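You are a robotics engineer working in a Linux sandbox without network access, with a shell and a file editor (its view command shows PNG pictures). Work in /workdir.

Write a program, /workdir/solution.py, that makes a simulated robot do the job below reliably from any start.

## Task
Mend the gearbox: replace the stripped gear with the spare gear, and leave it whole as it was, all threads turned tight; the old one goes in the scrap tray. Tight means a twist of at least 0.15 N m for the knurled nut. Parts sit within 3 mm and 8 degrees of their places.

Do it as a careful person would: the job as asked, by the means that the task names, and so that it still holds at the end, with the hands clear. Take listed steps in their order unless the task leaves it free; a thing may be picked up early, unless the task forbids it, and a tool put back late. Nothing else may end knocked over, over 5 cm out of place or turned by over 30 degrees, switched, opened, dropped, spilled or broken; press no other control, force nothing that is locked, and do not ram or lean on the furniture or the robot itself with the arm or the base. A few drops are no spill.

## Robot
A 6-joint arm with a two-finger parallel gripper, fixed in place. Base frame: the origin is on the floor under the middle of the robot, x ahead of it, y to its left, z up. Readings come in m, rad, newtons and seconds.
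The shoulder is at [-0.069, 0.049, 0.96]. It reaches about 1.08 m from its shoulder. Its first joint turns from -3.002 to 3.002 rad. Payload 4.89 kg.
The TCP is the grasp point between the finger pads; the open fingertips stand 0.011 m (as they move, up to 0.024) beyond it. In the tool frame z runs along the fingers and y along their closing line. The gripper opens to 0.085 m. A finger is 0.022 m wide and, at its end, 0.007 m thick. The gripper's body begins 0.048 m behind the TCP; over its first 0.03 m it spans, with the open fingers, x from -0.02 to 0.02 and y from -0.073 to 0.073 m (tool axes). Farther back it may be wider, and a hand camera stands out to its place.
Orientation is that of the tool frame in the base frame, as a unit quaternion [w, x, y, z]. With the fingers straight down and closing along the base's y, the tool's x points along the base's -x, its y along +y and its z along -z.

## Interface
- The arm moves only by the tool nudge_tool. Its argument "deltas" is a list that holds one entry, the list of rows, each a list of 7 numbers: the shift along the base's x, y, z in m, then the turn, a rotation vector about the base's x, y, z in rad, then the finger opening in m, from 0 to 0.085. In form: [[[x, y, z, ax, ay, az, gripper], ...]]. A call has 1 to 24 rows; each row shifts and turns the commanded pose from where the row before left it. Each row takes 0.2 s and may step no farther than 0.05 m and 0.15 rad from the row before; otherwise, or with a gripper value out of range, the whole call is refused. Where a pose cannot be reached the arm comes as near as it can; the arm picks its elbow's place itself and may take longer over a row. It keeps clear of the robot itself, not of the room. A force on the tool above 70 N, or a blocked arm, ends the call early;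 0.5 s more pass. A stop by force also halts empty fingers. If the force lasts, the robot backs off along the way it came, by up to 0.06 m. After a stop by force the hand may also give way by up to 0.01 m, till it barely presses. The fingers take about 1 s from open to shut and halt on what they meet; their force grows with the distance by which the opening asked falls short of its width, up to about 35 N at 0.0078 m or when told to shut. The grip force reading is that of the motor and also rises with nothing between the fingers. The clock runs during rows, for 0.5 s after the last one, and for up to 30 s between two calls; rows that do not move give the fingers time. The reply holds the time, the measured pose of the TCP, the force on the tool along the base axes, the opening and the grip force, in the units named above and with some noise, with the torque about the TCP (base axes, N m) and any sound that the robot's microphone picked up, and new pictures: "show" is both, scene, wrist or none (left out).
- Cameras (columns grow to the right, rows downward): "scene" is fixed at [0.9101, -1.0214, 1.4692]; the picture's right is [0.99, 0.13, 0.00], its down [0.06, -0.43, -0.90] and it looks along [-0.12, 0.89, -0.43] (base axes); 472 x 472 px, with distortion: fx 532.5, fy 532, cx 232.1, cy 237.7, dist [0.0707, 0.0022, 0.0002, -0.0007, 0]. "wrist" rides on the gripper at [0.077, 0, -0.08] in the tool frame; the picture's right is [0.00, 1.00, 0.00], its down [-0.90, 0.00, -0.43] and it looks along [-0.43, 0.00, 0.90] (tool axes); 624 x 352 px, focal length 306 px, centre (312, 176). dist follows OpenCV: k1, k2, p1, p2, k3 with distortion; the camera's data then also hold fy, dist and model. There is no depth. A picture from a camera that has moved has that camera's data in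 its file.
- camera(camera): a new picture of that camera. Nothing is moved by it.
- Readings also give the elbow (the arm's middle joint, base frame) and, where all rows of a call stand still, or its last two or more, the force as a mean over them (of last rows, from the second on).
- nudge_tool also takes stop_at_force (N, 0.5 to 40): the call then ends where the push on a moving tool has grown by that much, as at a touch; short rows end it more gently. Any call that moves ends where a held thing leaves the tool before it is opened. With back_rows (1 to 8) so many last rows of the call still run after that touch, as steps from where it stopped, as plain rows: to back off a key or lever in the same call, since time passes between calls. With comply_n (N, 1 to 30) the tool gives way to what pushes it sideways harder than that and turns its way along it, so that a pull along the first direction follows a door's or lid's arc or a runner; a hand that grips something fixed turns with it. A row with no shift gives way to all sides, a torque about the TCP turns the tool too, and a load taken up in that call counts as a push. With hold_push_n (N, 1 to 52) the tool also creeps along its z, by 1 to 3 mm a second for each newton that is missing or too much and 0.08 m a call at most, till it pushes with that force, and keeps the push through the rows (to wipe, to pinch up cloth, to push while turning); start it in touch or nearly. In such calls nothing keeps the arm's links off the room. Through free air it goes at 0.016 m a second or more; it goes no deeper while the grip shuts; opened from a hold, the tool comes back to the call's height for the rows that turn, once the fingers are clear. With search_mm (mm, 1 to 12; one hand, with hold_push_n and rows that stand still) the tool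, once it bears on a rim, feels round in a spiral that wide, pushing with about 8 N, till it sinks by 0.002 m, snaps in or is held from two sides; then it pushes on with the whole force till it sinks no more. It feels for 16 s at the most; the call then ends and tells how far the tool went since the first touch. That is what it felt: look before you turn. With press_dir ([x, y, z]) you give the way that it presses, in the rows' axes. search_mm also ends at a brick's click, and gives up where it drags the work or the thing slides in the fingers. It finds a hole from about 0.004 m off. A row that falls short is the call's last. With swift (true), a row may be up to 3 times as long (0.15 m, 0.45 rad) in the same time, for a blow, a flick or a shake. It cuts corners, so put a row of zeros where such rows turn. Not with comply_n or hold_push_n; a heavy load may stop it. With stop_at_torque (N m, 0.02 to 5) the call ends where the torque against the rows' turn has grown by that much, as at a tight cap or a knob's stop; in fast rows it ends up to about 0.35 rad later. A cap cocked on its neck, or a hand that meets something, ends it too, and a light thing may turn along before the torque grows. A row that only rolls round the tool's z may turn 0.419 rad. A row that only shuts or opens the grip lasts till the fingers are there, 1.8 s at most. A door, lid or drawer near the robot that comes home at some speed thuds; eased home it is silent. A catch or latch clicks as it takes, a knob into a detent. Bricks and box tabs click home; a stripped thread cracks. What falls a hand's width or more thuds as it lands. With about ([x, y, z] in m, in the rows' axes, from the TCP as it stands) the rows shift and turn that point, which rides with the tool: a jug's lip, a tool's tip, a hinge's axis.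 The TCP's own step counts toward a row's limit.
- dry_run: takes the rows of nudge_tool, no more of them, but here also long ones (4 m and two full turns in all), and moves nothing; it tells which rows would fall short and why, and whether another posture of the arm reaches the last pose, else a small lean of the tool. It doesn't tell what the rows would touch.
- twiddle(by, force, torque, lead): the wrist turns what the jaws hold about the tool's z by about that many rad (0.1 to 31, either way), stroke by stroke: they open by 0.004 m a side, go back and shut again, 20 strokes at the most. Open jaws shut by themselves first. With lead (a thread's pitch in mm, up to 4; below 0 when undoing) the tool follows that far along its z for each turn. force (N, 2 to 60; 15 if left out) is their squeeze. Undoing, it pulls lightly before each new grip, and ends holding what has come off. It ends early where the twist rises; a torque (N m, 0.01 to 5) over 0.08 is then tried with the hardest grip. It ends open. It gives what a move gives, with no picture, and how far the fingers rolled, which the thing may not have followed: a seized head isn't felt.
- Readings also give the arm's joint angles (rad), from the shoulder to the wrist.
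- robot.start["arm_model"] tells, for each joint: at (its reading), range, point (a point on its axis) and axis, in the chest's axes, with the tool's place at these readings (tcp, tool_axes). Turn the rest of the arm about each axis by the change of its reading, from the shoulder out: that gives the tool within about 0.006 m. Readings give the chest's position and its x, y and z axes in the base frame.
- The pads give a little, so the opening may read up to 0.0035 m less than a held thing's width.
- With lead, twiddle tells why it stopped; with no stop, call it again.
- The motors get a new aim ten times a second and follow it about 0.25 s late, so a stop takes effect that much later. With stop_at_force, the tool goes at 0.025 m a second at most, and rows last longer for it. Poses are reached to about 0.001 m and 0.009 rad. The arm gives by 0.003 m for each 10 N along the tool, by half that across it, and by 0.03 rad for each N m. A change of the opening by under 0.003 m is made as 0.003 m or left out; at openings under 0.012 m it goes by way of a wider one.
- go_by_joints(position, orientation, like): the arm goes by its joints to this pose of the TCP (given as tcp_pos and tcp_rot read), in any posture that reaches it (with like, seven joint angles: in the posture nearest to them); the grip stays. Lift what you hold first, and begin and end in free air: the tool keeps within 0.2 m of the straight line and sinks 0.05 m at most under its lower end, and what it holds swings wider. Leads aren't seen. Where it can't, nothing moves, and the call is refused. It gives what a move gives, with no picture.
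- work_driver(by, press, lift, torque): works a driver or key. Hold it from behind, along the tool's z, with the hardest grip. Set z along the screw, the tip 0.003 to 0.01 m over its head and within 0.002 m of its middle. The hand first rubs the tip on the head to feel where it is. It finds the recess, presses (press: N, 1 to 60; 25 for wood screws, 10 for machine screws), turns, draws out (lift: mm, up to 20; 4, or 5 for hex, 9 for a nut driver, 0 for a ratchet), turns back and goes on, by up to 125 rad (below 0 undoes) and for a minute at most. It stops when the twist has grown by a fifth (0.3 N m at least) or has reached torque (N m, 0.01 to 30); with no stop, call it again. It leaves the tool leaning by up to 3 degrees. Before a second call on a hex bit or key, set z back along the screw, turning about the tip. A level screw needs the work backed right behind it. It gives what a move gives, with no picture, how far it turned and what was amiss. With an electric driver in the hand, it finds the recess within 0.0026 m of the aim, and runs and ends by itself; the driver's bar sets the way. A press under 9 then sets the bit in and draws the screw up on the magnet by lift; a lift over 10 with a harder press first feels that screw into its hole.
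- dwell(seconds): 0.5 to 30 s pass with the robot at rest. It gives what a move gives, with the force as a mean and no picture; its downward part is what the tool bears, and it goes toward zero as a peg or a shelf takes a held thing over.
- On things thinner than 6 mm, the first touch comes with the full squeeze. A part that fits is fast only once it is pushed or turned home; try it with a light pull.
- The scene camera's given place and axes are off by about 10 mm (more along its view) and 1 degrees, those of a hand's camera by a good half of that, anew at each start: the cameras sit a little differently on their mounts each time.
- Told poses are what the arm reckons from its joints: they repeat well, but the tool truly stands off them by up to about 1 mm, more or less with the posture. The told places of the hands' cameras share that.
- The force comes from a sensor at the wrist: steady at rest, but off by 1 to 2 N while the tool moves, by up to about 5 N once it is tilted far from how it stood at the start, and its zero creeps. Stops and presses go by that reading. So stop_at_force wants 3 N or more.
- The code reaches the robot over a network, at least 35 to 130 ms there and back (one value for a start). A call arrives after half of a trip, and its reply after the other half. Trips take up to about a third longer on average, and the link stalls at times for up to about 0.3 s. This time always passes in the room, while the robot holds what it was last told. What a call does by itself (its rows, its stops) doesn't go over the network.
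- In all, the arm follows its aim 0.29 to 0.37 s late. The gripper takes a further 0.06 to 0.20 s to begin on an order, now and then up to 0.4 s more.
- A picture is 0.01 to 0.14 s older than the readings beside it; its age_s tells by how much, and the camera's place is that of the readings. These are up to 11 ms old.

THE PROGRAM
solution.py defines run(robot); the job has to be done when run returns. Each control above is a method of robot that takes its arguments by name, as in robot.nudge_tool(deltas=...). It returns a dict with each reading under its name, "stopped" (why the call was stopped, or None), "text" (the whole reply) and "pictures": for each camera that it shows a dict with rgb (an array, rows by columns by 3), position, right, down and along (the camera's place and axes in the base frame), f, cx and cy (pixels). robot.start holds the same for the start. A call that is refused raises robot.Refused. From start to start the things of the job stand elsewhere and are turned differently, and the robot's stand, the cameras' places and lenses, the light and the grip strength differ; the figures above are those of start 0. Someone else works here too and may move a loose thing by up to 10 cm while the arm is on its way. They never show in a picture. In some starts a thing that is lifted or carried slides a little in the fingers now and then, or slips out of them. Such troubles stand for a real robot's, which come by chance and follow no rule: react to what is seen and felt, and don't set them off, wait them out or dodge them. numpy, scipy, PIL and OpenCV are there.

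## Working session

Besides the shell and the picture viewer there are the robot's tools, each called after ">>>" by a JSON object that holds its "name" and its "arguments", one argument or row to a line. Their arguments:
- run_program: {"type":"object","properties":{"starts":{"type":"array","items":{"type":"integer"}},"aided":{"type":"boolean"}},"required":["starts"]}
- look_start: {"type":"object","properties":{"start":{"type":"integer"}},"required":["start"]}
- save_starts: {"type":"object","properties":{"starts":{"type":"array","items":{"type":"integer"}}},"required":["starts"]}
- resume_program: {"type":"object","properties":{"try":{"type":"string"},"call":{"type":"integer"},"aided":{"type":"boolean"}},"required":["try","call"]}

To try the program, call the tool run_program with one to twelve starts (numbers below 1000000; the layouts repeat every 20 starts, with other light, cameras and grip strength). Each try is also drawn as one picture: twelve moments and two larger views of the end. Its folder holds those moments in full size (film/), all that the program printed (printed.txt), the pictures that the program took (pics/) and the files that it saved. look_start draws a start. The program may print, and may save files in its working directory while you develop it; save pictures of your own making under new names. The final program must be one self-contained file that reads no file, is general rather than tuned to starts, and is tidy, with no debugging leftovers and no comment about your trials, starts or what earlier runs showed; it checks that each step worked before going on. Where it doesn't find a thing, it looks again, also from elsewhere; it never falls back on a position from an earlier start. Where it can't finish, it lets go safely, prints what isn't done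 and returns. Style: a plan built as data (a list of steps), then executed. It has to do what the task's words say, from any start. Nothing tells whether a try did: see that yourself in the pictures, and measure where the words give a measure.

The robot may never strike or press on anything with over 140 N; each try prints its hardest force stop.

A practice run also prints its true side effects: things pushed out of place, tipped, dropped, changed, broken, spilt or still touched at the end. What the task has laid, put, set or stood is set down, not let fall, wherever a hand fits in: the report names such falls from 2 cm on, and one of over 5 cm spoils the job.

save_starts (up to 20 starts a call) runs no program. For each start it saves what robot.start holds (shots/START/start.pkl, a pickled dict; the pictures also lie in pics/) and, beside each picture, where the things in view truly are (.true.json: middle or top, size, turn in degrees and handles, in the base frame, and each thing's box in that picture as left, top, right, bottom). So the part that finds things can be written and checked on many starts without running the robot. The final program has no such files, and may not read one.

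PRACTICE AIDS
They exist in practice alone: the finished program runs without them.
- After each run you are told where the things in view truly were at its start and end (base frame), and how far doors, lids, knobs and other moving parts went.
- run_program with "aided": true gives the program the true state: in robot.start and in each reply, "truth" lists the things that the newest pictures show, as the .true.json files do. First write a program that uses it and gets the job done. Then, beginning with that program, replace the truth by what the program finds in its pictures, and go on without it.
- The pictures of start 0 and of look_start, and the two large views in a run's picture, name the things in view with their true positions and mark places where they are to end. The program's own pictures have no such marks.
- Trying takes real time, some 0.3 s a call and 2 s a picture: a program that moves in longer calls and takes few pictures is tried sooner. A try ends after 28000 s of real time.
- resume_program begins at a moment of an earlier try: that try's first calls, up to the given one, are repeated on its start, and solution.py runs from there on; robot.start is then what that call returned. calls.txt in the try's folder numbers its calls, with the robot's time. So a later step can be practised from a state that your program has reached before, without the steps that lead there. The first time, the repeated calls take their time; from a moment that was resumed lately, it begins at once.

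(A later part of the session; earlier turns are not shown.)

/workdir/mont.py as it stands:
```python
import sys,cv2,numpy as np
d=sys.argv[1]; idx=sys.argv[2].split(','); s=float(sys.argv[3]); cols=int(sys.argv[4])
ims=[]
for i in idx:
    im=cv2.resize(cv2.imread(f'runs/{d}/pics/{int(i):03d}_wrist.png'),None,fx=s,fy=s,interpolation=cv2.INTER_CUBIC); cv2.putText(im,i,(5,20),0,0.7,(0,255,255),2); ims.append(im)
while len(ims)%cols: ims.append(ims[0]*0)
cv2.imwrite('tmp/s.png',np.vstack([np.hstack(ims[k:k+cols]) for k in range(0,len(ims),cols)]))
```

```bash
cd /workdir && python -m py_compile solution.py && echo compiled; grep -nE "open\(|pickle|truth|imwrite|np\.load|np\.save|start [0-9]|TODO|debug" solution.py; grep -n "no longer shows" solution.py; for s in 145 146 147 148 150 152 153 155 156 160 171 191; do echo "== $s"; cat runs/039_start$s/printed.txt; done
```

```text
compiled
786:    def open(self, opening):
792:        self.open(0.0)
1192:        self.arm.open(self.arm.width + SLACK)
1311:        arm.open(part.kind.width + 0.008)
1327:        arm.open(NUT.width + 0.01)
1360:            arm.open(NUT.width + 0.01)
1420:        self.arm.open(NUT.width + 0.01)
1226:            raise Setback(f'the {part.name} no longer shows where it was')
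== 145
The gearbox is mended.
== 146
The gearbox is mended.
== 147
Trying to put the bridge back: the bridge has slid in the fingers.
The gearbox is mended.
== 148
Trying to screw the second nut tight: it slipped out of the fingers.
The gearbox is mended.
== 150
The gearbox is mended.
== 152
The gearbox is mended.
== 153
The gearbox is mended.
== 155
The gearbox is mended.
== 156
Trying to put the bridge back: the bridge has slid in the fingers.
Trying to put the bridge back: it slipped out of the fingers.
Trying to screw the second nut tight: the second nut no longer shows where it was.
The gearbox is mended.
== 160
Trying to unscrew the first nut: it slipped out of the fingers.
Trying to screw the second nut tight: the second nut has slid in the fingers.
The gearbox is mended.
== 171
The gearbox is mended.
== 191
The gearbox is mended.
```

```bash
cd /workdir && ls runs/039_start156/pics | grep png | tr '\n' ' ' && python mont.py 039_start156 415,419,424,432,437,441,446,455,461,464,515,521 0.68 3 && sed -n 1200,1250p solution.py
```

```text
000_scene.png 000_wrist.png 003_wrist.png 007_wrist.png 011_wrist.png 015_wrist.png 019_wrist.png 023_wrist.png 027_wrist.png 030_wrist.png 034_wrist.png 035_wrist.png 039_wrist.png 050_wrist.png 096_wrist.png 108_wrist.png 112_wrist.png 157_wrist.png 169_wrist.png 172_wrist.png 176_wrist.png 188_wrist.png 192_wrist.png 200_wrist.png 210_wrist.png 215_wrist.png 220_wrist.png 226_wrist.png 232_wrist.png 235_wrist.png 248_wrist.png 252_wrist.png 257_wrist.png 262_wrist.png 267_wrist.png 280_wrist.png 285_wrist.png 289_wrist.png 301_wrist.png 304_wrist.png 307_wrist.png 312_wrist.png 317_wrist.png 321_wrist.png 326_wrist.png 329_wrist.png 340_wrist.png 344_wrist.png 349_wrist.png 355_wrist.png 363_wrist.png 366_wrist.png 415_wrist.png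 419_wrist.png 424_wrist.png 432_wrist.png 437_wrist.png 441_wrist.png 446_wrist.png 455_wrist.png 461_wrist.png 464_wrist.png 515_wrist.png 521_wrist.png 
        self.sight_gearbox(hand_of)
        pose = self.gearbox @ level(part.seat)
        self.reach_round(part, pose, hand_of())
        if part.kind is NUT:
            self.unscrew(part)
            pose = level(self.arm.hand.p - (TIP + NUT.tips) * UP)
        self.lift(part, pose, self.bench + part.pin_top + 0.004 - pose.p[2])

    def pick_up(self, part):
        """Picks up a part that lies loose."""
        def hand_of():
            self.arm.opening = 0.06
            return self.best_grip(part)

        first = self.sight_thing(part, hand_of)
        grip = part.pose.inverse() @ hand_of()
        over = (part.pose @ grip).moved(0.035 * UP)
        self.travel(over)
        if self.arm.feel(over):
            raise Setback('the hand met something on the way down')
        second = self.look()
        pose = locate(second, part.kind, [part.pose], 0.012, 0.05, 0.003)
        pose, share = triangulate([first, second], part.kind, [part.pose, pose]) if pose else (None, 0)
        if share < 0.5:
            self.bumps.append(self.arm.hand)
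            raise Setback(f'the {part.name} no longer shows where it was')
        part.pose = pose = pose.moved(max(self.bench - pose.p[2], 0) * UP)
        self.reach_round(part, pose, pose @ grip)
        self.lift(part, pose, 0.026 if part.stands > 0.003 else 0.005)

    def pick_up_fallen(self, part):
        hand = self.best_grip(part)
        self.travel(hand)
        self.reach_round(part, part.pose, hand)
        self.bumps.append(hand)
        self.lift(part, part.pose, 0.026)

    def take(self, part):
        """Takes a part from wherever it is. One that has fallen is turned upright first, unless it is scrap."""
        for _ in range(6):
            if part.astray:
                self.hunt(part)
            method = self.pick_up_fallen if part.astray else self.take_out if part.fitted else self.pick_up
            method(part)
            if not part.astray or part.kind is STRIPPED_GEAR:
                return
            self.put_aside()
        raise Setback(f'the {part.name} does not stand up')

    def set_down(self, hand):
```

View /workdir/tmp/s.png

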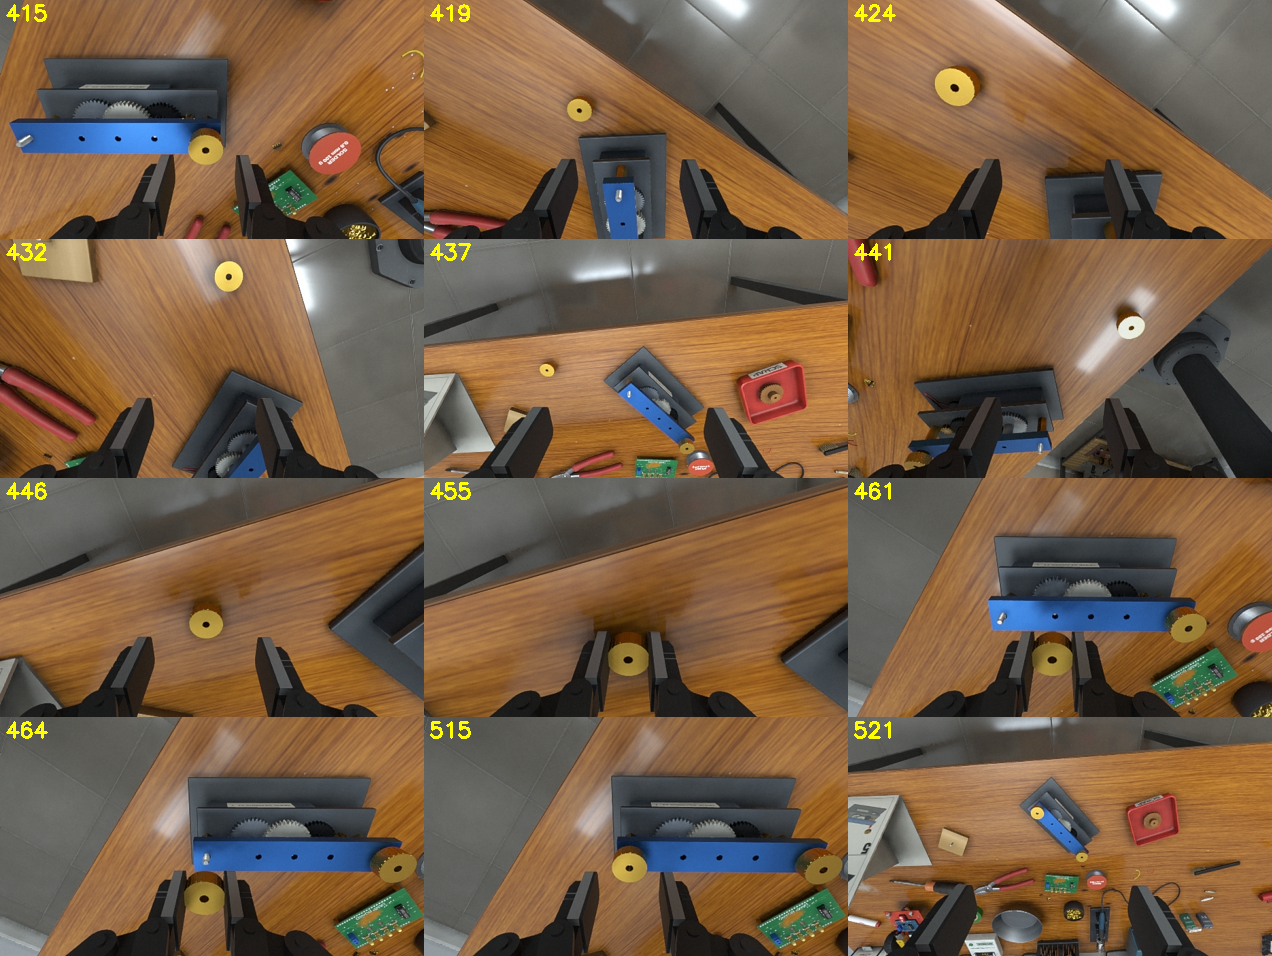

